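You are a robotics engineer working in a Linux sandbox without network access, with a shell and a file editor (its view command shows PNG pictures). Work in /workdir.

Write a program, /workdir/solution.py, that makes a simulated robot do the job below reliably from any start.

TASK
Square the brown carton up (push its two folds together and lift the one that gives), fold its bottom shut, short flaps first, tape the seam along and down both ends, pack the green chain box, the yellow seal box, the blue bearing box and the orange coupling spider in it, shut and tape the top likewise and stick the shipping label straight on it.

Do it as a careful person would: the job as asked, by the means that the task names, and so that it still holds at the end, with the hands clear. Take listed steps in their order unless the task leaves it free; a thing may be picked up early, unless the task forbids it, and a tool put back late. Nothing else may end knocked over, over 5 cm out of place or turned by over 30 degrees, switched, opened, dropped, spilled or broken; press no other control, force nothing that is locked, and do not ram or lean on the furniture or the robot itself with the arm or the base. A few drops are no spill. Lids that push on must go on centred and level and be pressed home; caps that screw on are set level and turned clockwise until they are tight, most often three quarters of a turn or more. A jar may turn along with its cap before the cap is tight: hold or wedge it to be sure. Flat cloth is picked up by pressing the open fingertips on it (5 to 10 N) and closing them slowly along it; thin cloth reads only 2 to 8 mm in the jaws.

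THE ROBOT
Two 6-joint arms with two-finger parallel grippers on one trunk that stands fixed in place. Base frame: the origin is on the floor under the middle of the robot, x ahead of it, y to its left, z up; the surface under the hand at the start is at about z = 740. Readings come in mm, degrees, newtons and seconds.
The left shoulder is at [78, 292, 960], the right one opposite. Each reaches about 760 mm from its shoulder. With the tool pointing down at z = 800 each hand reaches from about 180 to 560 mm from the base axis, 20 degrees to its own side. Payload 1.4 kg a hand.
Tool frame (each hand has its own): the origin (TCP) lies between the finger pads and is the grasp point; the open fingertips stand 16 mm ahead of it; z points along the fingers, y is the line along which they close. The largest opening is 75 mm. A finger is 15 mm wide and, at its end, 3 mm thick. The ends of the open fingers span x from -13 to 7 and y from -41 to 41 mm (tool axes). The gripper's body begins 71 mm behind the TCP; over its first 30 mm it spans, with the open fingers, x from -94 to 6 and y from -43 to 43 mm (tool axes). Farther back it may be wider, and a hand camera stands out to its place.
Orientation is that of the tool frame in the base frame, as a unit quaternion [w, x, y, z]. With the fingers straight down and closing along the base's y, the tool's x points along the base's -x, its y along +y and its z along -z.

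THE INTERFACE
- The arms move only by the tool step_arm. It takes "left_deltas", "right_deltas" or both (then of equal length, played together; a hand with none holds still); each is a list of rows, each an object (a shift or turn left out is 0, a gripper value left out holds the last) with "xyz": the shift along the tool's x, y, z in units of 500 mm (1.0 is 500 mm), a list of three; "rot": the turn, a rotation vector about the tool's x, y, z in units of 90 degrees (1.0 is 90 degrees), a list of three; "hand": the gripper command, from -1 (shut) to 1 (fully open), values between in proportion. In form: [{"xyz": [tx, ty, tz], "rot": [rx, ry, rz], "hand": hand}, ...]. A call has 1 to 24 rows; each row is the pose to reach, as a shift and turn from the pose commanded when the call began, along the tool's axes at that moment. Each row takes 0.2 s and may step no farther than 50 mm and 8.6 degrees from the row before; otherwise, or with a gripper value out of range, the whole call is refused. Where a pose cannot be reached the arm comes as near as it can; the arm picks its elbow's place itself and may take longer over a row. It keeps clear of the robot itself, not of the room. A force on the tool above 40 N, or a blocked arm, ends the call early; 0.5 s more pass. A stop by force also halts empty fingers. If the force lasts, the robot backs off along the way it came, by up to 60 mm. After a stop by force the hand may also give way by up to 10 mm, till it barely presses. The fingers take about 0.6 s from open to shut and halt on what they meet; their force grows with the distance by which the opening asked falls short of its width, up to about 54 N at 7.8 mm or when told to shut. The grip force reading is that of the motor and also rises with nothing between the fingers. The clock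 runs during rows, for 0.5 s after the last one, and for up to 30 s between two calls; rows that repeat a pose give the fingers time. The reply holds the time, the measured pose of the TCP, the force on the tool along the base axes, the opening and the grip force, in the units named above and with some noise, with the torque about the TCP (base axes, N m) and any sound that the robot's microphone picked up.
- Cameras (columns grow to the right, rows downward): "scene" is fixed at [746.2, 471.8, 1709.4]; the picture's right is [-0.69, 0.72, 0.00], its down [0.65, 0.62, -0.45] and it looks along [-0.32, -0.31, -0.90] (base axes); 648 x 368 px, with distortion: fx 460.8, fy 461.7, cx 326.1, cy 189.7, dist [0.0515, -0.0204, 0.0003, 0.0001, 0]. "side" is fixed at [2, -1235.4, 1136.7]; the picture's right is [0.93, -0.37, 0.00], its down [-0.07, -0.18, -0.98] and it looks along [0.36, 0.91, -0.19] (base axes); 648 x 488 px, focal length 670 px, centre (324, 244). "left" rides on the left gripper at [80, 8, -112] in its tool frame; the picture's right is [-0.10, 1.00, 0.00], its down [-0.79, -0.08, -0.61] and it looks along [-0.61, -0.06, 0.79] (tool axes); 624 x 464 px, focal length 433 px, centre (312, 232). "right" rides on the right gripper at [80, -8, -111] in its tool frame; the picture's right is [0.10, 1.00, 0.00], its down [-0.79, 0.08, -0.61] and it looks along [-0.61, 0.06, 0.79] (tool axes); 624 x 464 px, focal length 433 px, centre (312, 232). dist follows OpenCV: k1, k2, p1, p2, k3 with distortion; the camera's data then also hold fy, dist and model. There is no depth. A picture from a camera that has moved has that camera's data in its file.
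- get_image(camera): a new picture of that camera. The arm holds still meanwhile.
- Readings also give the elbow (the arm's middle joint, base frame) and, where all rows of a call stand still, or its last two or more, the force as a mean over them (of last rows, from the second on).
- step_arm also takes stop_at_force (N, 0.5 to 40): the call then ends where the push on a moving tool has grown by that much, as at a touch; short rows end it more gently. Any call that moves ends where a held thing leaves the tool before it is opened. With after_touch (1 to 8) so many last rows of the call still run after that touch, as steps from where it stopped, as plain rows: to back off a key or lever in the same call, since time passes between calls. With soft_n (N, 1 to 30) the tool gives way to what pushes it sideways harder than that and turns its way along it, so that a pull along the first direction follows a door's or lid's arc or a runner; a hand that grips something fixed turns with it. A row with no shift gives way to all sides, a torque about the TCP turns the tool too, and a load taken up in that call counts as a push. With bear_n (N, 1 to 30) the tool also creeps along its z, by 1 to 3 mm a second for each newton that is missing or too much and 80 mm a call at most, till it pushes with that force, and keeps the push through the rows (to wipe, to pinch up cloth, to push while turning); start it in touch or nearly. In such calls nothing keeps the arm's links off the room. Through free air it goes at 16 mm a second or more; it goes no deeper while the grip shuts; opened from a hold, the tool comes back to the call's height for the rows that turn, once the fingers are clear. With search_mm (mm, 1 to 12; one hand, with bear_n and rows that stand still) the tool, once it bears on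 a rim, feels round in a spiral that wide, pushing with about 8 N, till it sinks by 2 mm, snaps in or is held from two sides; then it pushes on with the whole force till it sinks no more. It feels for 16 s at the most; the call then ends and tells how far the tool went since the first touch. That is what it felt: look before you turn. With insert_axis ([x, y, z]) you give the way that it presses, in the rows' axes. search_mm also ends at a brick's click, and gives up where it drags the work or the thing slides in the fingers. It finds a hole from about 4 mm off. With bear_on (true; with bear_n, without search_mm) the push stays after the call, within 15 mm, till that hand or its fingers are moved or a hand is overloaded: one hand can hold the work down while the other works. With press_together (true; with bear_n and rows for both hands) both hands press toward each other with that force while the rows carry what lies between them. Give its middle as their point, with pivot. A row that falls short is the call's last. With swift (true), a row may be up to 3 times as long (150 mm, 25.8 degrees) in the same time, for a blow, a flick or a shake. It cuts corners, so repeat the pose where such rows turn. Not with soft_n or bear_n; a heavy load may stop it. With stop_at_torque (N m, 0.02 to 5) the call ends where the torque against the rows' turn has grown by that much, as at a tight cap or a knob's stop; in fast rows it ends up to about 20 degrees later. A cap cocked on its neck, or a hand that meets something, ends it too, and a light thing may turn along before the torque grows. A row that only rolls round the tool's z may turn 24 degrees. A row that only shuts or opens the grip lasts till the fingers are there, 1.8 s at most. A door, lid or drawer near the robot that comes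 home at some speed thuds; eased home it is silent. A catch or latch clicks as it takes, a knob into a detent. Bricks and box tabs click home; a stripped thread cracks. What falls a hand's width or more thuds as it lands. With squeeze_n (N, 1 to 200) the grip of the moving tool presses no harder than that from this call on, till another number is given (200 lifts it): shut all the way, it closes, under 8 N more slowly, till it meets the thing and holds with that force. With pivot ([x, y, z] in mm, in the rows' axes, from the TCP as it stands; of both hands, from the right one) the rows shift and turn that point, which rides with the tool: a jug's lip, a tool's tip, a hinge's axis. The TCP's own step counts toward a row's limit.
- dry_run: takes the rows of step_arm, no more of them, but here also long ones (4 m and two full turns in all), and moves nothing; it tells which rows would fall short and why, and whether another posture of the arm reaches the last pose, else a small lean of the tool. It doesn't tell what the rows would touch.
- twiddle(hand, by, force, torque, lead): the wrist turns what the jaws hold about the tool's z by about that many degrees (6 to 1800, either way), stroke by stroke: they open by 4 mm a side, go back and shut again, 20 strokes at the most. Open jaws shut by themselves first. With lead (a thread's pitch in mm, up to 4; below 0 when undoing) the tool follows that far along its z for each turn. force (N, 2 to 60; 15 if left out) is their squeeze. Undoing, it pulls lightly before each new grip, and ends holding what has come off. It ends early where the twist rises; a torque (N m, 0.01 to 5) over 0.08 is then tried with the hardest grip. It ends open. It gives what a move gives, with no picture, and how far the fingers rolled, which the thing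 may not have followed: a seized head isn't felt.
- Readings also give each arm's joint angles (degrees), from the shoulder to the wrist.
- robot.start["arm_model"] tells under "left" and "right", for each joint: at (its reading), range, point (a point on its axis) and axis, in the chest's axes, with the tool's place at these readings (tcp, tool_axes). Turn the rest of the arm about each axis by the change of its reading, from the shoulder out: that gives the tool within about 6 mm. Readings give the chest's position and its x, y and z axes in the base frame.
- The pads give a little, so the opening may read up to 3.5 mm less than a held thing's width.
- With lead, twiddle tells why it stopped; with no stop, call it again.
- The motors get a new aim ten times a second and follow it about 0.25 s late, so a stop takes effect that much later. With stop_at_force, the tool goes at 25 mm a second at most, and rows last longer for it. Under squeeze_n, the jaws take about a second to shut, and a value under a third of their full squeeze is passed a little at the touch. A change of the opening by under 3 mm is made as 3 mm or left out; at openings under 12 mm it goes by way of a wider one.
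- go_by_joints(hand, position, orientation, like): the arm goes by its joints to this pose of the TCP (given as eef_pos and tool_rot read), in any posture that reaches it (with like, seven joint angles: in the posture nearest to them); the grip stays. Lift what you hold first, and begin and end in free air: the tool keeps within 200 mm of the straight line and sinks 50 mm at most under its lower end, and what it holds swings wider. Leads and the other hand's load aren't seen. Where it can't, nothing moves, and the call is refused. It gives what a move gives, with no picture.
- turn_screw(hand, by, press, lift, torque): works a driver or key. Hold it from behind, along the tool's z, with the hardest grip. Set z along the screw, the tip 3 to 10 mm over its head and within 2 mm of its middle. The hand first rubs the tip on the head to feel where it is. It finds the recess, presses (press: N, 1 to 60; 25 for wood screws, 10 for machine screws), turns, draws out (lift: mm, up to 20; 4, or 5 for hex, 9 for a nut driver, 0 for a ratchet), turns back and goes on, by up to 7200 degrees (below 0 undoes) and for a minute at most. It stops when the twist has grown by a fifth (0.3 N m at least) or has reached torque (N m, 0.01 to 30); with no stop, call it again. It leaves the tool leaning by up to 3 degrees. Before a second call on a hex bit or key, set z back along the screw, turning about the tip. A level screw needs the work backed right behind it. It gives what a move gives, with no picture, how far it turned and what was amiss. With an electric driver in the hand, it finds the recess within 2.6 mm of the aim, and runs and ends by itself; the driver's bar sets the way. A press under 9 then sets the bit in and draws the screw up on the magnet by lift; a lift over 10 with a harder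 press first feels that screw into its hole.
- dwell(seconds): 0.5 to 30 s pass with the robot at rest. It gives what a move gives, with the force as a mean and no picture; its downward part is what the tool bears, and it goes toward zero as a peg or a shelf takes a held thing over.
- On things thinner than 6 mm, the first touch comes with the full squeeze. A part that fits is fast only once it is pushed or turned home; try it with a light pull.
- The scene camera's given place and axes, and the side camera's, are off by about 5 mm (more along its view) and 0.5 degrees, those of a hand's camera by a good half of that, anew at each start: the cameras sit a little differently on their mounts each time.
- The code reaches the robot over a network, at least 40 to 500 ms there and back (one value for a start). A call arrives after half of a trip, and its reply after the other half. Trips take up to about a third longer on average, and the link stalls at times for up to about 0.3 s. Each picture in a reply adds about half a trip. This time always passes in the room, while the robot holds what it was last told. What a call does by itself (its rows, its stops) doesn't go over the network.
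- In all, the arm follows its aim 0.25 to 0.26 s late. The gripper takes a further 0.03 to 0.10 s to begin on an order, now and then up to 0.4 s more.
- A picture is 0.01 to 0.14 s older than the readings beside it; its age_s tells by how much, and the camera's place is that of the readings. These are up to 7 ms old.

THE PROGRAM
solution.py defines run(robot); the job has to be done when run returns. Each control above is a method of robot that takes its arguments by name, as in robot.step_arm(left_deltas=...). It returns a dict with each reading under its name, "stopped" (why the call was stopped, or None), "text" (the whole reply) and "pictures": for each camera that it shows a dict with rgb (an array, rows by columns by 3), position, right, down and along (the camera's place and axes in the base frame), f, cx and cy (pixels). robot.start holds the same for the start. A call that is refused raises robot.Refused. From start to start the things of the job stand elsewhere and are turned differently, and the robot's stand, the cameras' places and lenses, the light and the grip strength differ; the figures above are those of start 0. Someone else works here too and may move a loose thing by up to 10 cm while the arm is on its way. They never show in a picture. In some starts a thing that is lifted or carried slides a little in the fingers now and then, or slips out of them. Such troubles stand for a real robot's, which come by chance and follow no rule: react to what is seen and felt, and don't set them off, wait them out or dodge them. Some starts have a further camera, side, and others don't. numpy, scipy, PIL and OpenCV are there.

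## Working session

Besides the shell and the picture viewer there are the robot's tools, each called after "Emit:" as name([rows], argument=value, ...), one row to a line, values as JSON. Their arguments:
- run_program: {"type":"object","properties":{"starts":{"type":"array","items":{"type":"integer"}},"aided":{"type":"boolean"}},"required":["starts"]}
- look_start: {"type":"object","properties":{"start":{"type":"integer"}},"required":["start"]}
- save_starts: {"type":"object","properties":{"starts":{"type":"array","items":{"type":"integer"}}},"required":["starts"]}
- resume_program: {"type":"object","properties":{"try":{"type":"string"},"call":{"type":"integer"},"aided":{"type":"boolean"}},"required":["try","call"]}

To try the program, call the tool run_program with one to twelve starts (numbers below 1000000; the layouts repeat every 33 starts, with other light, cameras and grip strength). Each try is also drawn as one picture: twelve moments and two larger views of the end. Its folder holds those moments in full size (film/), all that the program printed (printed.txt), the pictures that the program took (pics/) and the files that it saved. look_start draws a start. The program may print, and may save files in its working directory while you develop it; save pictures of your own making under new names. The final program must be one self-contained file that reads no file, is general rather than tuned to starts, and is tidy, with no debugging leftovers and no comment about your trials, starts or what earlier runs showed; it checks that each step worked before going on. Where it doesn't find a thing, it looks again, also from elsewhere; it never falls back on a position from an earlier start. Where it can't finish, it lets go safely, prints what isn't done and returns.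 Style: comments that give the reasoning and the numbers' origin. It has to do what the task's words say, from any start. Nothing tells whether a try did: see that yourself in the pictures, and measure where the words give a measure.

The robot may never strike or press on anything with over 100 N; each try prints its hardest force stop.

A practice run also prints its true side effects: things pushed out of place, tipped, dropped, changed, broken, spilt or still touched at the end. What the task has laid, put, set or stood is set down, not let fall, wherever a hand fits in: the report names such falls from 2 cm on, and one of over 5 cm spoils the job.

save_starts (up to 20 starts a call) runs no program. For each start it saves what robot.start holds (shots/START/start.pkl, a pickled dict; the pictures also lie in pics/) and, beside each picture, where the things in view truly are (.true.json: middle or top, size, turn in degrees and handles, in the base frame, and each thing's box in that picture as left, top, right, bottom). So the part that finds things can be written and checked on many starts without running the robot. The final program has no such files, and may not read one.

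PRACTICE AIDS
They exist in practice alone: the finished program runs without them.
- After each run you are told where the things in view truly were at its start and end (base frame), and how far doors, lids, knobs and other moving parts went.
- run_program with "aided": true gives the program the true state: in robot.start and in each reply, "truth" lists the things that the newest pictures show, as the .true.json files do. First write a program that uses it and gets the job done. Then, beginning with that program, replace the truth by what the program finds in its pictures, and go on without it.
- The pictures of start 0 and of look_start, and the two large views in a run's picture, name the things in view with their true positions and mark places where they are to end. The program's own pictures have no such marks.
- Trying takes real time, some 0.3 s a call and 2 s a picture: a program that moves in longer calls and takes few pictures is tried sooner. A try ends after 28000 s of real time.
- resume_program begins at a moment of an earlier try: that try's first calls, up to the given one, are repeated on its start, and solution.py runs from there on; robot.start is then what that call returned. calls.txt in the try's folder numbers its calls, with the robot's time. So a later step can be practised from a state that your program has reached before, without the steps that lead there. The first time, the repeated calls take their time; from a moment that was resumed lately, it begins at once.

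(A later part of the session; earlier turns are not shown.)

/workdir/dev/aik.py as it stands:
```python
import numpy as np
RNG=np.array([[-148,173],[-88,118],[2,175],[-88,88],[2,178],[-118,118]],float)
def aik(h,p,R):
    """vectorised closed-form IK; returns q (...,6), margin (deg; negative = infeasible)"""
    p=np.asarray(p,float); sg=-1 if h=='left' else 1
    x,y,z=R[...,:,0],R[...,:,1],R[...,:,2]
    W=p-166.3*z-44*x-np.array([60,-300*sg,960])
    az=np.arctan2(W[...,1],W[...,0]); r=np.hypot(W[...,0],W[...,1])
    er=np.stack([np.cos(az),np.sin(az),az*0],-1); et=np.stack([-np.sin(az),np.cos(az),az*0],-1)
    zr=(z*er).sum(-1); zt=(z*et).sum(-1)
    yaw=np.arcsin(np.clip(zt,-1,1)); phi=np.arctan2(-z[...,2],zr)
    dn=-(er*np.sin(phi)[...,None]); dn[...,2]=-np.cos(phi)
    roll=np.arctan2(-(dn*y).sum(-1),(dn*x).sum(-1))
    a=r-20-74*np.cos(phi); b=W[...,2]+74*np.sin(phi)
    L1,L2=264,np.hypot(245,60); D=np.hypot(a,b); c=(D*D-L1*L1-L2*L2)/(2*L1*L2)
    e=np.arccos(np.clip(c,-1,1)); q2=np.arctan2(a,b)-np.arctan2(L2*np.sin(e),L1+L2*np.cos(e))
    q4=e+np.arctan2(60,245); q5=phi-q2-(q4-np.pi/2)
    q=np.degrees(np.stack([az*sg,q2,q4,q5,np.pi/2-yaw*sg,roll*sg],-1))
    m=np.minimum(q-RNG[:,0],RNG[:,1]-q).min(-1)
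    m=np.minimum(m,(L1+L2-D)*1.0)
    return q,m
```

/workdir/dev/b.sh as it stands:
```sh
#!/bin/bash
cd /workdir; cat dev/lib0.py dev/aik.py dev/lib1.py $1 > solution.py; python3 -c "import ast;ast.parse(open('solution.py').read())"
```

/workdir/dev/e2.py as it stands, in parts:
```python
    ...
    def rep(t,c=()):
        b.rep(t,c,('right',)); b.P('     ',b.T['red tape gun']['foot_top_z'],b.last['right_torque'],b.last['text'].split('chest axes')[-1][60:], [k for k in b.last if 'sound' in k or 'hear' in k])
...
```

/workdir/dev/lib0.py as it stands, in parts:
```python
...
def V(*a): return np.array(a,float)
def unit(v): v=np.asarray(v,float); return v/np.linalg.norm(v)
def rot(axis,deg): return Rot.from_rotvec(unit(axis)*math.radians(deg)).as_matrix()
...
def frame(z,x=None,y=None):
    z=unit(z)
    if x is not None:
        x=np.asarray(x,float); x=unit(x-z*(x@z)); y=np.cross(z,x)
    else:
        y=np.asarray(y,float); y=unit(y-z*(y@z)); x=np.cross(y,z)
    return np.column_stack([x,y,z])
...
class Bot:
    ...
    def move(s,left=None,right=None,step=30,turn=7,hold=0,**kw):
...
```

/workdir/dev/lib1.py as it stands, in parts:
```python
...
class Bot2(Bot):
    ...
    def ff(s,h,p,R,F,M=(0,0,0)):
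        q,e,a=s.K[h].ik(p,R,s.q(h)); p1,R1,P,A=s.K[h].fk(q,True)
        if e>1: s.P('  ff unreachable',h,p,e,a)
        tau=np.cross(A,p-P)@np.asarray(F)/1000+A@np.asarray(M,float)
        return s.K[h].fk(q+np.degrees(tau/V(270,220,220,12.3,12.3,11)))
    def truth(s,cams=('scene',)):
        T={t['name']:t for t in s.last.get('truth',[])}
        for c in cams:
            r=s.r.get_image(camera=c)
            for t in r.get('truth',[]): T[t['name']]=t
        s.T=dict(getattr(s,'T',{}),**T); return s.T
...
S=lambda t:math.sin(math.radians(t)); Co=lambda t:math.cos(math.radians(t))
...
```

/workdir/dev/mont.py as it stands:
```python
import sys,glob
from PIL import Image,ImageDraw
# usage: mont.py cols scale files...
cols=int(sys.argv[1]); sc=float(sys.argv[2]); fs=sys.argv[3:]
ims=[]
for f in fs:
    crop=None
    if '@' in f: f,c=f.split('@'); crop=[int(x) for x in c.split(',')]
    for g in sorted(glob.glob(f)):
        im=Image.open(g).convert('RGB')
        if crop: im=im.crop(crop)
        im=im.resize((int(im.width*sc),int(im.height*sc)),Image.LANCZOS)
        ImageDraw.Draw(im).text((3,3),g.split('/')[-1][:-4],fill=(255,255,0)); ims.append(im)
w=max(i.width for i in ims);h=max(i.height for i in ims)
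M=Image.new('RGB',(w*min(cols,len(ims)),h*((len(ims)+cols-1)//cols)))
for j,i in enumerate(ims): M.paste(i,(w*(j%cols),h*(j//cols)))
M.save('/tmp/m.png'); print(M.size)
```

Emit:
run_program(starts=[1], aided=true)

```text
start 1: the program ran to its end; ended at 61 s after 42 calls; force stops 0; side effects: sp carton left is still touched; sp gun is still touched; picture: runs/013_start1/film.png
truly, at the start (base frame, mm): brown carton middle [352.0, 144.0, 742.0], turned -84.0 degrees; green chain box middle [525.0, 297.0, 752.0], turned -163.0 degrees; brown carton inside top [307.0, 140.0, 818.0], turned -84.0 degrees; yellow seal box middle [315.0, 507.0, 755.0], turned 119.0 degrees; blue bearing box middle [373.0, 340.0, 750.0], turned 1.0 degrees; orange coupling spider middle [498.0, 421.0, 749.0], turned 128.0 degrees; shipping label middle [388.0, -412.0, 815.0], turned -95.0 degrees; brown carton back bottom flap middle [278.0, -14.0, 751.0], turned to 0.0 degrees (shut 90.0, open 0.0); brown carton right bottom flap middle [285.0, -43.0, 744.0], turned to -0.0 degrees (shut 90.0, open 0.0); brown carton back wall middle [366.0, -5.0, 751.0], turned to 178.0 degrees (shut 90.0, open 0.0); brown carton front bottom flap middle [263.0, 136.0, 742.0], turned to 0.0 degrees (shut 90.0, open 0.0); brown carton right wall middle [369.0, -35.0, 744.0], turned to 2.0 degrees (shut 90.0, open 0.0); brown carton left bottom flap middle [264.0, 166.0, 748.0], turned to 0.0 degrees (shut 90.0, open 0.0); brown carton left wall middle [349.0, 174.0, 748.0], turned to 2.0 degrees (shut 90.0, open 0.0); brown carton back top flap middle [455.0, 4.0, 751.0], turned to 0.0 degrees (shut 90.0, open 0.0); brown carton right top flap middle [454.0, -27.0,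 744.0], turned to -0.0 degrees (shut 90.0, open 0.0)
truly, at the end (base frame, mm): brown carton middle [351.0, 145.0, 742.0], turned -84.0 degrees; green chain box middle [525.0, 297.0, 752.0], turned -163.0 degrees; brown carton inside top [307.0, 140.0, 818.0], turned -84.0 degrees; yellow seal box middle [315.0, 507.0, 755.0], turned 119.0 degrees; blue bearing box middle [373.0, 340.0, 750.0], turned 1.0 degrees; orange coupling spider middle [498.0, 421.0, 749.0], turned 128.0 degrees; shipping label middle [388.0, -412.0, 815.0], turned -95.0 degrees; brown carton left wall middle [348.0, 175.0, 748.0], turned to 2.0 degrees (shut 90.0, open 0.0); brown carton front top flap middle [440.0, 154.0, 742.0], turned to 0.1 degrees (shut 90.0, open 0.0); brown carton left top flap middle [433.0, 183.0, 748.0], turned to 0.0 degrees (shut 90.0, open 0.0); red tape gun middle [329.0, -84.0, 875.0], turned 43.0 degrees; brown carton front bottom flap middle [263.0, 136.0, 742.0], turned to 0.0 degrees (shut 90.0, open 0.0); brown carton left bottom flap middle [264.0, 166.0, 748.0], turned to 0.0 degrees (shut 90.0, open 0.0); brown carton back wall middle [366.0, -4.0, 751.0], turned to 178.0 degrees (shut 90.0, open 0.0); brown carton back top flap middle [454.0, 4.0, 751.0], turned to 0.0 degrees (shut 90.0, open 0.0); brown carton right wall middle [369.0, -35.0, 744.0], turned to 2.0 degrees (shut 90.0, open 0.0)
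truly, parts that move: brown carton back bottom flap turns from 90 (shut) to 0 (open) degrees: 0 at the start, 0 to 0 on the way, 0 at the end; brown carton right bottom flap turns from 90 (shut) to 0 (open) degrees: -0 at the start, -0 to -0 on the way, -0 at the end; brown carton back wall turns from 90 (shut) to 0 (open) degrees: 178 at the start, 178 to 178 on the way, 178 at the end; brown carton front bottom flap turns from 90 (shut) to 0 (open) degrees: 0 at the start, 0 to 0 on the way, 0 at the end; brown carton right wall turns from 90 (shut) to 0 (open) degrees: 2 at the start, 2 to 2 on the way, 2 at the end; brown carton left bottom flap turns from 90 (shut) to 0 (open) degrees: 0 at the start, 0 to 0 on the way, 0 at the end; brown carton left wall turns from 90 (shut) to 0 (open) degrees: 2 at the start, 2 to 2 on the way, 2 at the end; brown carton back top flap turns from 90 (shut) to 0 (open) degrees: 0 at the start, 0 to 0 on the way, 0 at the end
```

```bash
cd /workdir && cat runs/013_start1/log.txt | cut -c1-220; ls runs/013_start1/pics/*.png | tr '\n' ' '; python3 dev/mont.py 4 1.0 'runs/013_start1/pics/0[1-9]*_side.png@140,120,560,420'
```

```text
{'name': 'red tape gun', 'centre': [499.0, -207.0, 769.0], 'yaw': 9.0, 'foot_top_z': [740.0, 798.0], 'handles': [[409.0, -239.0, 769.0]]}
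[6s] hold: C[352,144,742] yaw-84 tilt0 lw=2.0 | L e[0,2,6] F[0,0,12] g75 | R e[-1,-2,0] F[-1,-1,0] g75
[13s] at gun: C[352,144,742] yaw-84 tilt0 lw=2.0 | L e[0,2,6] F[1,0,12] g75 | R e[-2,2,0] F[-2,1,2] g60
[15s] shut: C[352,144,742] yaw-84 tilt0 lw=2.0 | L e[0,2,6] F[0,0,12] g75 | R e[-1,3,-1] F[1,0,2] g22
[19s] lifted: C[352,144,742] yaw-84 tilt0 lw=2.0 | L e[0,2,6] F[0,-1,11] g75 | R e[-15,-2,-14] F[0,0,-5] g22
[-0.1, 0.2, -5.0] [-0.12, 0.37, -0.01] (array([-14.9,  -2. , -13.8]), array([-0.8,  4.4,  0.2])) {'name': 'red tape gun', 'centre': [484.0, -210.0, 849.0], 'size': [307.0, 125.0, 58.0], 'yaw': 7.0, 'tilt': 4, 'foot_top_z
[26s] over: C[351,144,742] yaw-84 tilt0 lw=2.0 | L e[0,2,6] F[0,0,11] g75 | R e[3,4,-4] F[-1,-2,-5] g22
[31s] touch: C[351,144,742] yaw-84 tilt0 lw=2.0 | R e[11,5,-1] F[0,-1,-4] g22
      [713.0, 1046.0] [-0.08, 0.04, 0.0] , 1.0]] []
[34s] press: C[351,145,742] yaw-84 tilt0 lw=2.0 | R e[25,9,16] F[-2,0,6] g22
      [707.0, 1039.0] [0.68, -0.49, 0.02] , 1.0]] []
[36s] roll: C[351,145,742] yaw-84 tilt0 lw=2.0 | R e[24,6,19] F[-1,-1,4] g22
      [708.0, 1041.0] [0.56, -0.53, -0.03] , 1.0]] []
  REACH [('right', 'row 17 (row 17: the arm would meet the other arm; short by 5.0 mm and 1.0 degrees)')]
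[41s] roll: C[351,145,742] yaw-84 tilt0 lw=2.0 | R e[0,0,0] F[0,-2,4] g22
      [729.0, 1056.0] [0.44, -0.37, 0.0] , 1.0]] []
  REACH [('right', 'row 1 (row 1: the arm would meet the other arm; short by 5.0 mm and 0.0 degrees)')]
[42s] up: C[351,145,742] yaw-84 tilt0 lw=2.0 | R e[0,0,0] F[-1,-2,4] g22
      [729.0, 1056.0] [0.4, -0.31, 0.01] , 1.0]] []
[47s] touch: C[351,145,742] yaw-84 tilt0 lw=2.0 | R e[-8,-1,-1] F[0,0,0] g22
      [685.0, 1005.0] [0.12, -0.12, 0.03] , 1.0]] []
[50s] press: C[351,145,742] yaw-84 tilt0 lw=2.0 | R e[1,4,14] F[0,1,5] g22
      [684.0, 1003.0] [0.82, -0.79, 0.05] , 1.0]] []
  REACH [('right', "row 5 (row 5: the arm would meet the robot's body; short by 6.0 mm and 0.0 degrees)")]
[52s] roll: C[351,145,742] yaw-84 tilt0 lw=2.0 | R e[0,0,0] F[-1,-1,4] g22
      [684.0, 1003.0] [0.74, -0.84, -0.02] , 1.0]] []
[57s] roll: C[351,145,742] yaw-84 tilt0 lw=2.0 | R e[9,6,-1] F[-2,-1,12] g23
      [696.0, 1026.0] [1.38, -1.13, 0.05] , 1.0]] []
[60s] up: C[351,145,742] yaw-84 tilt0 lw=2.0 | R e[-2,6,-32] F[-1,-1,-2] g22
      [709.0, 1041.0] [0.26, -0.21, -0.04] , 1.0]] []
runs/013_start1/pics/000_left.png runs/013_start1/pics/000_right.png runs/013_start1/pics/000_scene.png runs/013_start1/pics/000_side.png runs/013_start1/pics/002_scene.png runs/013_start1/pics/003_right.png runs/013_start1/pics/009_right.png runs/013_start1/pics/011_right.png runs/013_start1/pics/014_right.png runs/013_start1/pics/015_side.png runs/013_start1/pics/019_right.png runs/013_start1/pics/020_side.png runs/013_start1/pics/021_scene.png runs/013_start1/pics/026_left.png runs/013_start1/pics/027_side.png runs/013_start1/pics/029_left.png runs/013_start1/pics/030_side.png runs/013_start1/pics/034_left.png runs/013_start1/pics/035_side.png runs/013_start1/pics/040_left.png runs/013_start1/pics/041_side.png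 runs/013_start1/pics/043_left.png runs/013_start1/pics/044_side.png runs/013_start1/pics/048_left.png runs/013_start1/pics/049_side.png (1680, 600)
```

View /tmp/m.png

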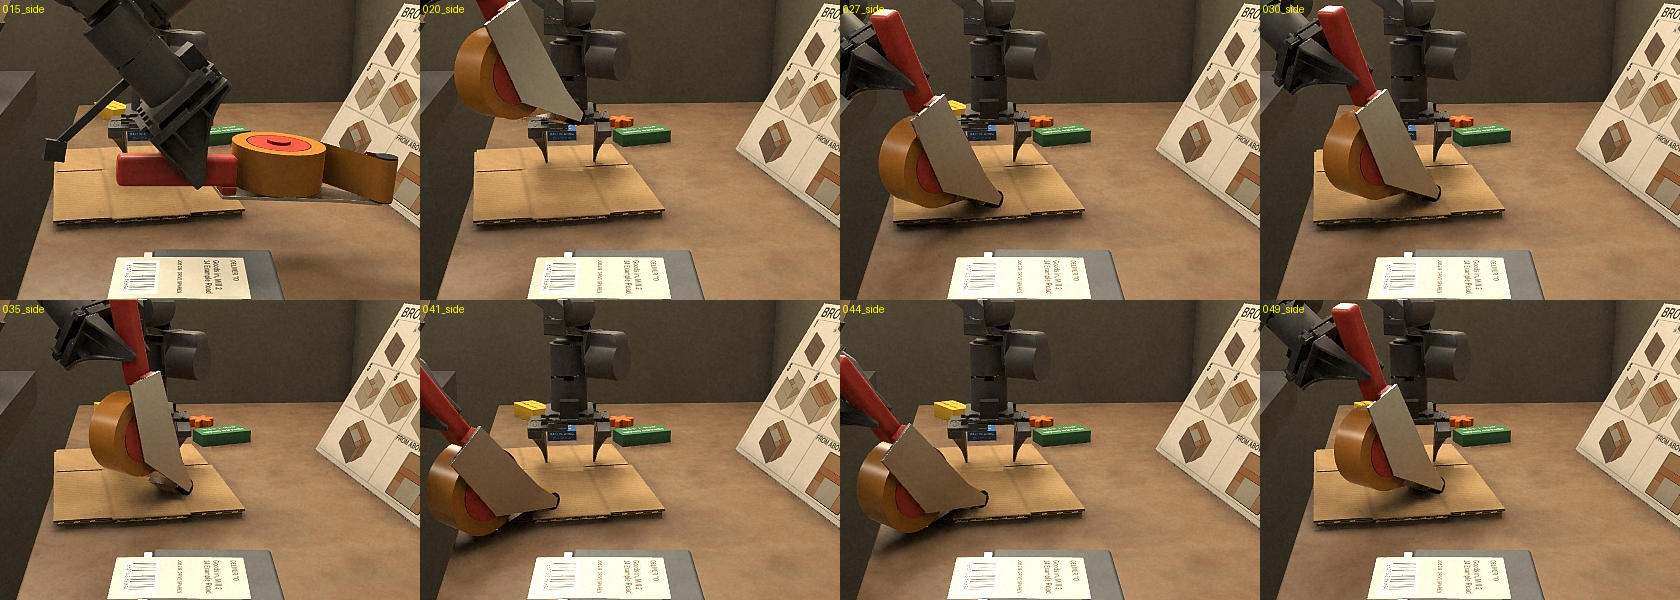

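```bash
cd /workdir && python3 dev/mont.py 3 0.9 'runs/013_start1/pics/0[1-9]*_left.png'
```

```text
(1683, 834)
```

View /tmp/m.png

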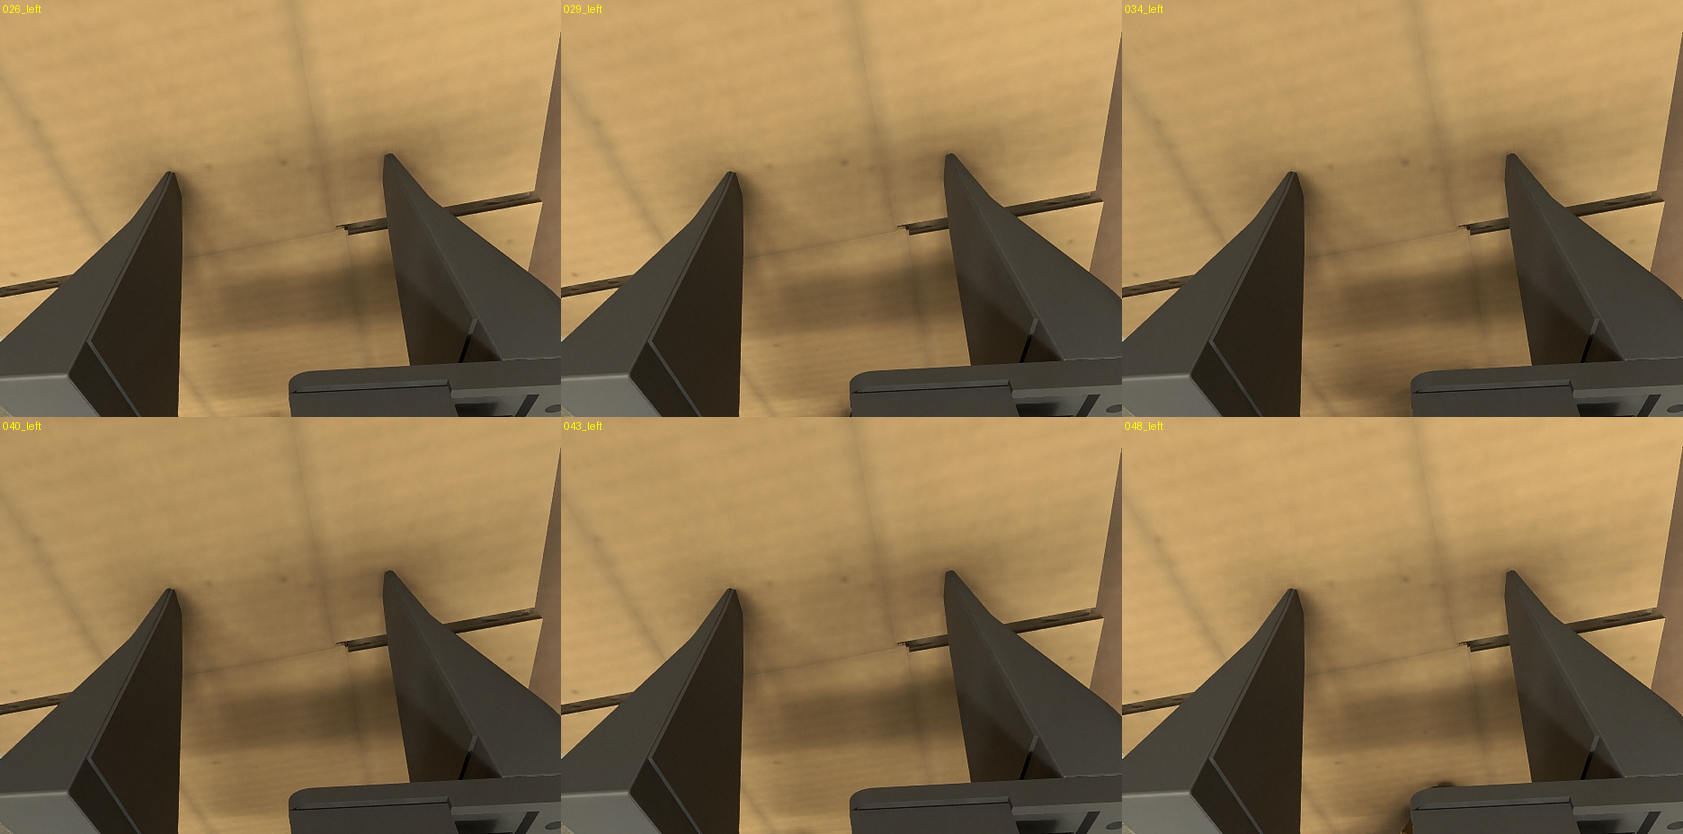

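```bash
cd /workdir && ls runs/003_start0/pics runs/004_start0/pics runs/005_start1/pics runs/006_start1/pics| grep png | tr '\n' ' '; python3 dev/mont.py 3 3.5 'runs/013_start1/pics/027_side.png@160,200,320,360' 'runs/013_start1/pics/030_side.png@160,200,320,360' 'runs/013_start1/pics/035_side.png@200,200,360,360' 'runs/013_start1/pics/020_side.png@160,120,320,280' 'runs/013_start1/pics/041_side.png@140,220,300,380' 'runs/013_start1/pics/049_side.png@190,200,350,360'
```

```text
000_left.png 000_right.png 000_scene.png 000_side.png 004_right.png 006_right.png 008_right.png 009_side.png 012_right.png 014_right.png 016_right.png 017_side.png 000_left.png 000_right.png 000_scene.png 000_side.png 004_right.png 006_right.png 010_right.png 012_right.png 015_right.png 019_right.png 023_right.png 026_right.png 028_right.png 034_right.png 036_right.png 039_right.png 000_left.png 000_right.png 000_scene.png 000_side.png 003_scene.png 005_scene.png 006_right.png 007_left.png 009_scene.png 010_right.png 011_left.png 013_scene.png 014_side.png 016_scene.png 017_side.png 019_scene.png 020_side.png 022_scene.png 023_side.png 025_scene.png 026_side.png 028_scene.png 029_side.png 031_scene.png 032_side.png 035_scene.png 038_scene.png 000_left.png 000_right.png 000_scene.png 000_side.png 003_scene.png 005_scene.png 007_scene.png 008_right.png 010_scene.png 011_right.png 013_scene.png 014_right.png 016_scene.png 017_right.png 019_scene.png 020_right.png 022_scene.png 023_right.png 025_scene.png 026_right.png 028_scene.png 029_right.png 031_scene.png 032_right.png 034_scene.png 035_side.png 038_scene.png 041_scene.png (1680, 1120)
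```

View /tmp/m.png

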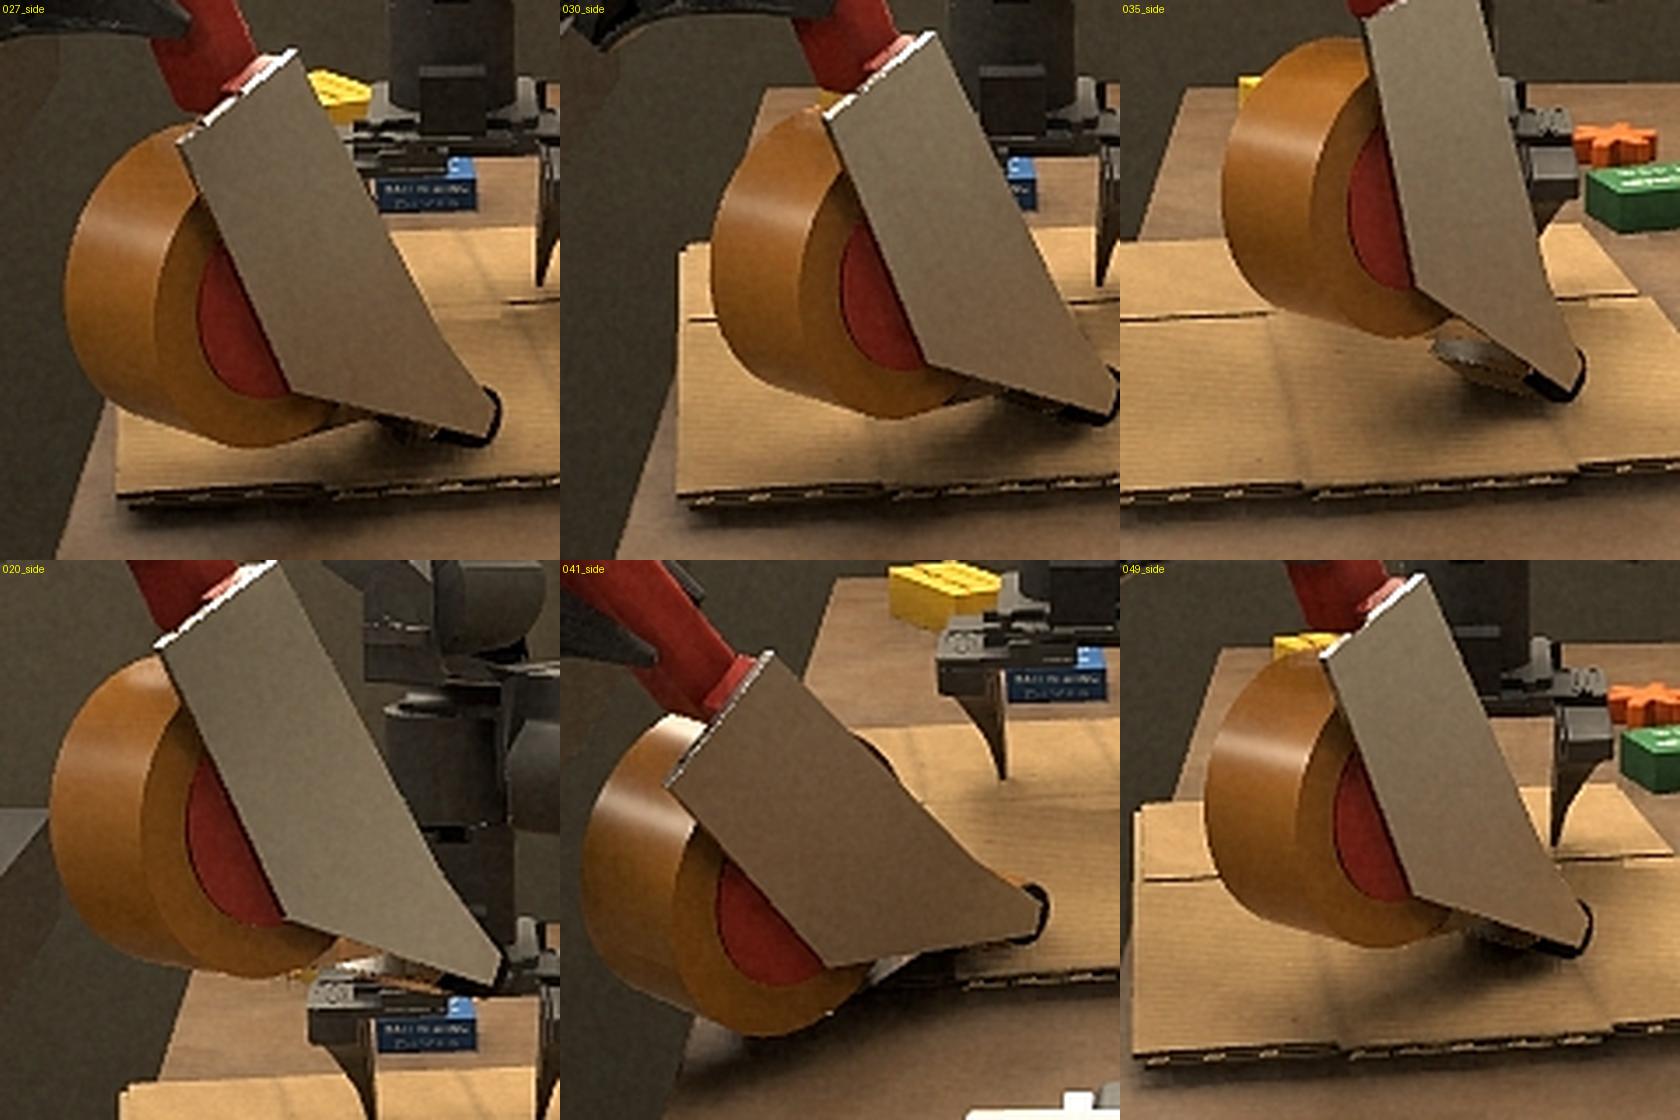

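```bash
cd /workdir && python3 dev/mont.py 4 0.7 'runs/004_start0/pics/0[0-9][1-9]_right.png' 'runs/004_start0/pics/010_right.png'
```

```text
(1744, 972)
```

View /tmp/m.png

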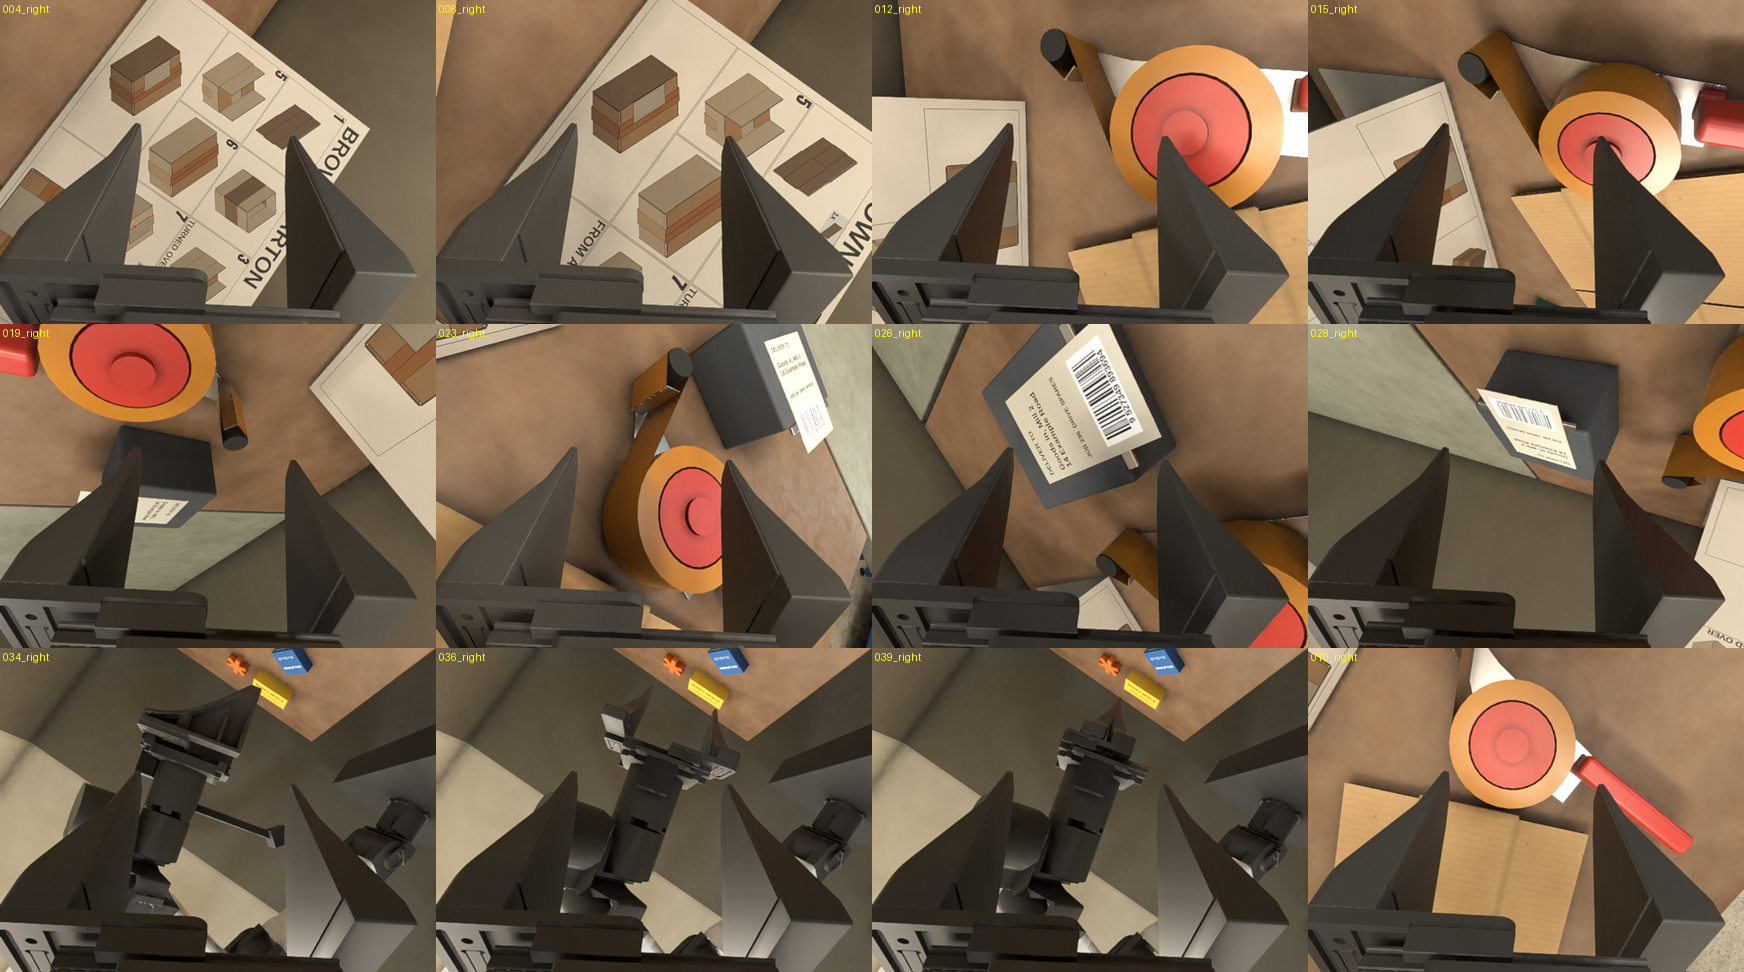

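```bash
cd /workdir && cat runs/010_start1/log.txt | cut -c1-200; cat runs/010_start1/calls.txt | tr '\n' ';'
```

```text
[7s] touch: C[352,144,742] yaw-85 tilt0 lw=2.0 | L e[-1,6,-4] F[0,7,1] g0 | R e[0,-5,-4] F[2,-5,1] g0
[8s] lifted: C[354,143,754] yaw-85 tilt2 lw=2.0 | L e[1,9,-9] F[-1,6,-1] g0 | R e[0,-9,-9] F[1,-6,-1] g0
[10s] F10: C[353,144,754] yaw-85 tilt2 lw=2.0 | L e[1,15,-13] F[-1,10,-1] g0 | R e[0,-14,-13] F[2,-10,-2] g0
[12s] F13: C[354,144,754] yaw-85 tilt2 lw=2.0 | L e[1,20,-18] F[0,14,-2] g0 | R e[2,-18,-16] F[0,-13,-1] g0
[13s] F16: C[355,144,753] yaw-85 tilt2 lw=2.0 | L e[3,25,-22] F[-2,16,0] g0 | R e[3,-22,-20] F[0,-16,0] g0
[14s] F19: C[354,144,749] yaw-85 tilt3 lw=7.5 | L e[2,28,-27] F[0,18,0] g0 | R e[3,-26,-25] F[1,-18,1] g0
[16s] th15: C[352,144,742] yaw-84 tilt0 lw=14.2 | L e[-1,26,-27] F[-3,14,0] g0 | R e[3,-22,-21] F[2,-16,0] g0
[18s] th25: C[351,145,742] yaw-84 tilt0 lw=22.9 | L e[-2,19,-20] F[-2,10,0] g0 | R e[2,-14,-12] F[2,-11,2] g0
[20s] th40: C[351,146,742] yaw-84 tilt0 lw=36.8 | L e[-2,12,-11] F[0,7,0] g0 | R e[0,-8,-7] F[1,-8,3] g0
[22s] th60: C[351,147,742] yaw-84 tilt0 lw=58.5 | L e[-1,10,-9] F[-1,6,1] g0 | R e[-1,-5,0] F[1,-7,5] g0
[24s] th80: C[352,145,744] yaw-84 tilt1 lw=83.0 | L e[0,7,-6] F[-2,5,5] g0 | R e[-1,2,5] F[-2,-3,4] g0
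[26s] th90: C[353,142,746] yaw-85 tilt2 lw=95.3 | L e[0,5,-3] F[1,3,5] g0 | R e[-2,2,5] F[-2,-2,5] g0
[28s] th100: C[353,140,748] yaw-85 tilt3 lw=106.7 | L e[1,2,0] F[-2,3,6] g0 | R e[-2,1,5] F[-2,-1,3] g0
[30s] th95: C[353,140,748] yaw-85 tilt3 lw=102.7 | L e[0,-2,8] F[-3,1,11] g0 | R e[1,4,4] F[2,1,3] g0
[31s] th90: C[353,140,748] yaw-85 tilt3 lw=97.6 | L e[0,-2,8] F[-3,2,10] g0 | R e[0,4,4] F[1,1,3] g0
[33s] th85: C[353,140,748] yaw-85 tilt3 lw=92.0 | L e[0,-2,8] F[-2,1,10] g0 | R e[0,3,5] F[3,0,4] g0
[34s] th80: C[353,140,747] yaw-85 tilt3 lw=87.6 | L e[0,-2,8] F[-2,1,10] g0 | R e[0,5,5] F[2,0,4] g0
[36s] th70: C[353,140,747] yaw-85 tilt3 lw=77.0 | L e[0,-2,8] F[-2,2,10] g0 | R e[-1,4,6] F[0,-1,3] g0
[38s] th60: C[353,140,747] yaw-85 tilt3 lw=66.5 | L e[0,-2,8] F[-2,1,10] g0 | R e[-2,4,7] F[0,-3,4] g0
[40s] released: C[353,141,742] yaw-85 tilt0 lw=49.7 | L e[1,-6,9] F[0,-4,6] g0 | R e[0,0,-1] F[-2,1,0] g0
[46s] 5s: C[353,141,742] yaw-85 tilt0 lw=49.7 | L e[1,-6,9] F[-1,-3,6] g0 | R e[0,0,-1] F[-2,0,0] g0
[71s] 30s: C[353,141,742] yaw-85 tilt0 lw=49.7 | L e[1,-5,9] F[-1,-3,8] g0 | R e[0,0,-1] F[-2,0,0] g0
1 0.1 s get_image;2 2.4 s step_arm;3 3.6 s step_arm;4 4.8 s step_arm;5 6.8 s step_arm;6 8.4 s step_arm;7 8.6 s get_image;8 8.7 s get_image;9 10.2 s step_arm;10 11.7 s step_arm;11 13.1 s step_arm;12 14.5 s step_arm;13 14.6 s get_image;14 14.7 s get_image;15 14.9 s get_image;16 16.4 s step_arm;17 16.5 s get_image;18 18.0 s step_arm;19 18.1 s get_image;20 19.7 s step_arm;21 19.9 s get_image;22 22.0 s step_arm;23 22.1 s get_image;24 24.4 s step_arm;25 24.5 s get_image;26 26.1 s step_arm;27 26.3 s get_image;28 27.9 s step_arm;29 28.0 s get_image;30 28.2 s get_image;31 28.4 s get_image;32 28.6 s get_image;33 30.0 s step_arm;34 31.4 s step_arm;35 32.9 s step_arm;36 34.3 s step_arm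;37 35.9 s step_arm;38 37.6 s step_arm;39 39.8 s step_arm;40 39.9 s get_image;41 40.0 s get_image;42 45.7 s dwell;43 71.3 s dwell;
```

```bash
cd /workdir && cat > dev/e3.py <<'E'
def main(robot,b):
    b.truth()
    def tip(p,R,off=0): return p-R@V(0,off,16)
    tl,tr,zl,zr=45,45,2,7
    c=b.T['brown carton']; C=V(*c['centre']); C[2]=740
    ex=rot(Z,c['yaw'])@V(1,0,0); ey=np.cross(Z,ex)
    W=lambda x,y,z:C+ex*x+ey*y+Z*z
    Rl=frame(ex*S(tl)-Z*Co(tl),x=-ey); Rr=frame(-ex*S(tr)-Z*Co(tr),x=-ey); g=0
    def go(xl,xr,zl,zr,F=0,**k):
        u=unit(W(xr,0,zr)-W(xl,0,zl))
        return b.move(left=b.ff('left',tip(W(xl,0,zl),Rl),Rl,F*u)+(g,),right=b.ff('right',tip(W(xr,0,zr),Rr),Rr,-F*u)+(g,),**k)
    lw=lambda:b.truth(())['brown carton left wall']['now']
    go(-122,272,80,80); go(-122,272,12,12); go(-118,268,zl,zr,step=5); go(-107,257,zl,zr,5,step=4); b.rep('touch',())
    go(-106,256,zl+15,zr+15,7,step=4)
    for F in (10,13,16,19,22,25,27,29,31,33):
        ok=go(-106+F*.2,256-F*.2,zl+15,zr+15,F,hold=2,step=5)
        b.rep(f'F{F}',())
        if not ok or lw()>4: break
    for th,F in ((15,18),(25,12),(40,6),(60,4),(80,3)):
        go(-105,105+150*Co(th),zl+3,zr-3+150*S(th),F,step=10,hold=1)
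    b.rep('80')
    def rgo(th,Fv,Fh=0,up=0,tilt=35,**k):
        R=frame(-ex*S(tilt)-Z*Co(tilt),x=-ey)
        return b.move(right=b.ff('right',tip(W(105+(153+up)*Co(th),0,4+(153+up)*S(th)),R),R,-Z*Fv-ex*Fh),**k)
    rgo(85,10,2,step=5,hold=2); b.rep('press',('side',))
    b.move(left=(b.cmd['left'][0]-ex*15+Z*5,None),step=8); b.move(left=(b.cmd['left'][0]-ex*150+Z*150,None)); b.rep('left off',('side','scene'))
    for top,wait in ((100,25),(120,0),(135,0),(150,0)):
        for th in range(90,top+1,10 if top%10==0 else 15):
            rgo(th,9,2,step=8); 
        b.rep(f'at{top}',('side','scene'))
        if wait: b.last=robot.dwell(seconds=wait)
        for th in range(top-10,top-70,-10):
            rgo(th,2,0,step=10); b.rep(f'  back{th}',())
        rgo(top-60,0,0,up=15,step=10,hold=2); b.rep('free',('side',))
        th=lw(); rgo(th,0,0,up=10); rgo(th,8,2,step=4); 
        for t in np.arange(th+10,90,10): rgo(t,10,2,step=8)
E
dev/b.sh dev/e3.py
```

```text
(no output)
```

Emit:
run_program(starts=[1], aided=true)

```text
start 1: the program ran to its end; ended at 169 s after 118 calls; force stops 0; side effects: none; picture: runs/014_start1/film.png
truly, at the start (base frame, mm): brown carton middle [352.0, 144.0, 742.0], turned -84.0 degrees; green chain box middle [525.0, 297.0, 752.0], turned -163.0 degrees; brown carton inside top [307.0, 140.0, 818.0], turned -84.0 degrees; yellow seal box middle [315.0, 507.0, 755.0], turned 119.0 degrees; blue bearing box middle [373.0, 340.0, 750.0], turned 1.0 degrees; orange coupling spider middle [498.0, 421.0, 749.0], turned 128.0 degrees; shipping label middle [388.0, -412.0, 815.0], turned -95.0 degrees; brown carton back bottom flap middle [278.0, -14.0, 751.0], turned to 0.0 degrees (shut 90.0, open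 0.0); brown carton right bottom flap middle [285.0, -43.0, 744.0], turned to -0.0 degrees (shut 90.0, open 0.0); brown carton back wall middle [366.0, -5.0, 751.0], turned to 178.0 degrees (shut 90.0, open 0.0); brown carton front bottom flap middle [263.0, 136.0, 742.0], turned to 0.0 degrees (shut 90.0, open 0.0); brown carton right wall middle [369.0, -35.0, 744.0], turned to 2.0 degrees (shut 90.0, open 0.0); brown carton left bottom flap middle [264.0, 166.0, 748.0], turned to 0.0 degrees (shut 90.0, open 0.0); brown carton left wall middle [349.0, 174.0, 748.0], turned to 2.0 degrees (shut 90.0, open 0.0); brown carton back top flap middle [455.0, 4.0, 751.0], turned to 0.0 degrees (shut 90.0, open 0.0); brown carton right top flap middle [454.0, -27.0, 744.0], turned to -0.0 degrees (shut 90.0, open 0.0)
truly, at the end (base frame, mm): brown carton middle [345.0, 252.0, 755.0], turned -83.0 degrees; green chain box middle [525.0, 297.0, 752.0], turned -163.0 degrees; brown carton inside top [302.0, 237.0, 831.0], turned -83.0 degrees; yellow seal box middle [315.0, 507.0, 755.0], turned 119.0 degrees; blue bearing box middle [373.0, 340.0, 750.0], turned 1.0 degrees; orange coupling spider middle [498.0, 421.0, 749.0], turned 128.0 degrees; shipping label middle [388.0, -412.0, 815.0], turned -95.0 degrees; brown carton back wall middle [362.0, 103.0, 773.0], turned to 167.2 degrees (shut 90.0, open 0.0); brown carton right wall middle [365.0, 74.0, 749.0], turned to 12.8 degrees (shut 90.0, open 0.0); brown carton back bottom flap middle [274.0, 93.0, 773.0], turned to -0.0 degrees (shut 90.0, open 0.0); brown carton right bottom flap middle [281.0, 64.0, 750.0], turned to 0.7 degrees (shut 90.0, open 0.0); brown carton back top flap middle [450.0, 113.0, 773.0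], turned to 0.1 degrees (shut 90.0, open 0.0); brown carton right top flap middle [450.0, 84.0, 749.0], turned to 0.4 degrees (shut 90.0, open 0.0); brown carton left wall middle [341.0, 281.0, 779.0], turned to 12.8 degrees (shut 90.0, open 0.0); brown carton left bottom flap middle [257.0, 271.0, 780.0], turned to -0.7 degrees (shut 90.0, open 0.0); brown carton left top flap middle [426.0, 291.0, 779.0], turned to 0.2 degrees (shut 90.0, open 0.0)
truly, parts that move: brown carton back bottom flap turns from 90 (shut) to 0 (open) degrees: 0 at the start, -0.1 to 0 on the way, -0 at the end; brown carton right bottom flap turns from 90 (shut) to 0 (open) degrees: -0 at the start, -0 to 0.8 on the way, 0.7 at the end; brown carton back wall turns from 90 (shut) to 0 (open) degrees: 178 at the start, 126 to 178 on the way, 167.2 at the end; brown carton front bottom flap turns from 90 (shut) to 0 (open) degrees: 0 at the start, 0 to 1.1 on the way, 1.1 at the end; brown carton right wall turns from 90 (shut) to 0 (open) degrees: 2 at the start, 2 to 54 on the way, 12.8 at the end; brown carton left bottom flap turns from 90 (shut) to 0 (open) degrees: 0 at the start, -0.7 to 0 on the way, -0.7 at the end; brown carton left wall turns from 90 (shut) to 0 (open) degrees: 2 at the start, 2 to 54 on the way, 12.8 at the end; brown carton back top flap turns from 90 (shut) to 0 (open) degrees: 0 at the start, 0 to 0.1 on the way, 0.1 at the end
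```

```bash
cd /workdir && head -12 runs/014_start1/log.txt | cut -c1-200; python3 dev/mont.py 4 0.65 'runs/014_start1/film/*.png'; ls runs/014_start1/film
```

```text
[7s] touch: C[353,144,742] yaw-85 tilt0 lw=2.0 | L e[-1,6,-4] F[0,6,0] g0 | R e[0,-5,-4] F[3,-7,1] g0
[10s] F10: C[354,144,755] yaw-85 tilt1 lw=2.0 | L e[0,15,-12] F[0,11,-2] g0 | R e[1,-14,-13] F[0,-9,-1] g0
[11s] F13: C[355,144,755] yaw-85 tilt2 lw=2.0 | L e[1,20,-17] F[-2,13,0] g0 | R e[2,-18,-17] F[0,-13,0] g0
[13s] F16: C[356,144,754] yaw-85 tilt2 lw=2.0 | L e[2,24,-22] F[-2,14,0] g0 | R e[3,-22,-21] F[2,-16,1] g0
[14s] F19: C[356,144,754] yaw-85 tilt2 lw=2.0 | L e[2,28,-27] F[-2,18,0] g0 | R e[3,-26,-25] F[2,-19,0] g0
[16s] F22: C[355,144,753] yaw-85 tilt2 lw=2.0 | L e[2,32,-32] F[-2,24,-2] g0 | R e[4,-30,-29] F[1,-22,0] g0
[17s] F25: C[355,143,748] yaw-85 tilt3 rbf=0.8 fbf=1.0 lw=8.9 | L e[1,35,-36] F[-2,25,-1] g0 | R e[4,-33,-34] F[3,-24,0] g0
[25s] 80: C[352,148,789] yaw-86 tilt24 rbf=0.8 fbf=1.0 lw=37.9 | L e[0,4,-4] F[-1,0,-1] g0 | R e[0,-2,0] F[-1,-1,0] g0
[27s] press: C[353,147,779] yaw-86 tilt19 rbf=0.8 fbf=1.0 lw=54.0 | L e[1,6,-5] F[0,2,-2] g0 | R e[-1,-1,1] F[1,-3,3] g0
  REACH [('left ', 'row 8 (row 8: joint 4 at its end (1 is at the shoulder); short by 8.0 mm and 0.0 degrees)')]
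[30s] left off: C[345,252,755] yaw-83 tilt7 rbf=0.7 fbf=1.0 lbf=-0.7 lw=12.8 | L e[0,0,0] F[0,-2,-1] g0 | R e[0,-1,0] F[0,-1,1] g0
[33s] at100: C[345,252,755] yaw-83 tilt7 rbf=0.7 fbf=1.0 lbf=-0.7 lw=12.8 | L e[0,0,0] F[-1,-1,0] g0 | R e[-1,0,0] F[-2,-2,0] g0
(1664, 780)
00_0s.png
01_13s.png
02_25s.png
03_31s.png
04_65s.png
05_76s.png
06_91s.png
07_103s.png
08_115s.png
09_135s.png
10_147s.png
11_169s.png
```

View runs/014_start1/film.png

```text
The path runs/014_start1/film.png is not an absolute path, it should start with `/`. Maybe you meant /runs/014_start1/film.png?
```

```bash
cd /workdir && python3 dev/mont.py 2 1 'runs/014_start1/film/0[1-3]*.png' 'runs/014_start1/pics/01*scene.png'
```

```text
(1280, 800)
```

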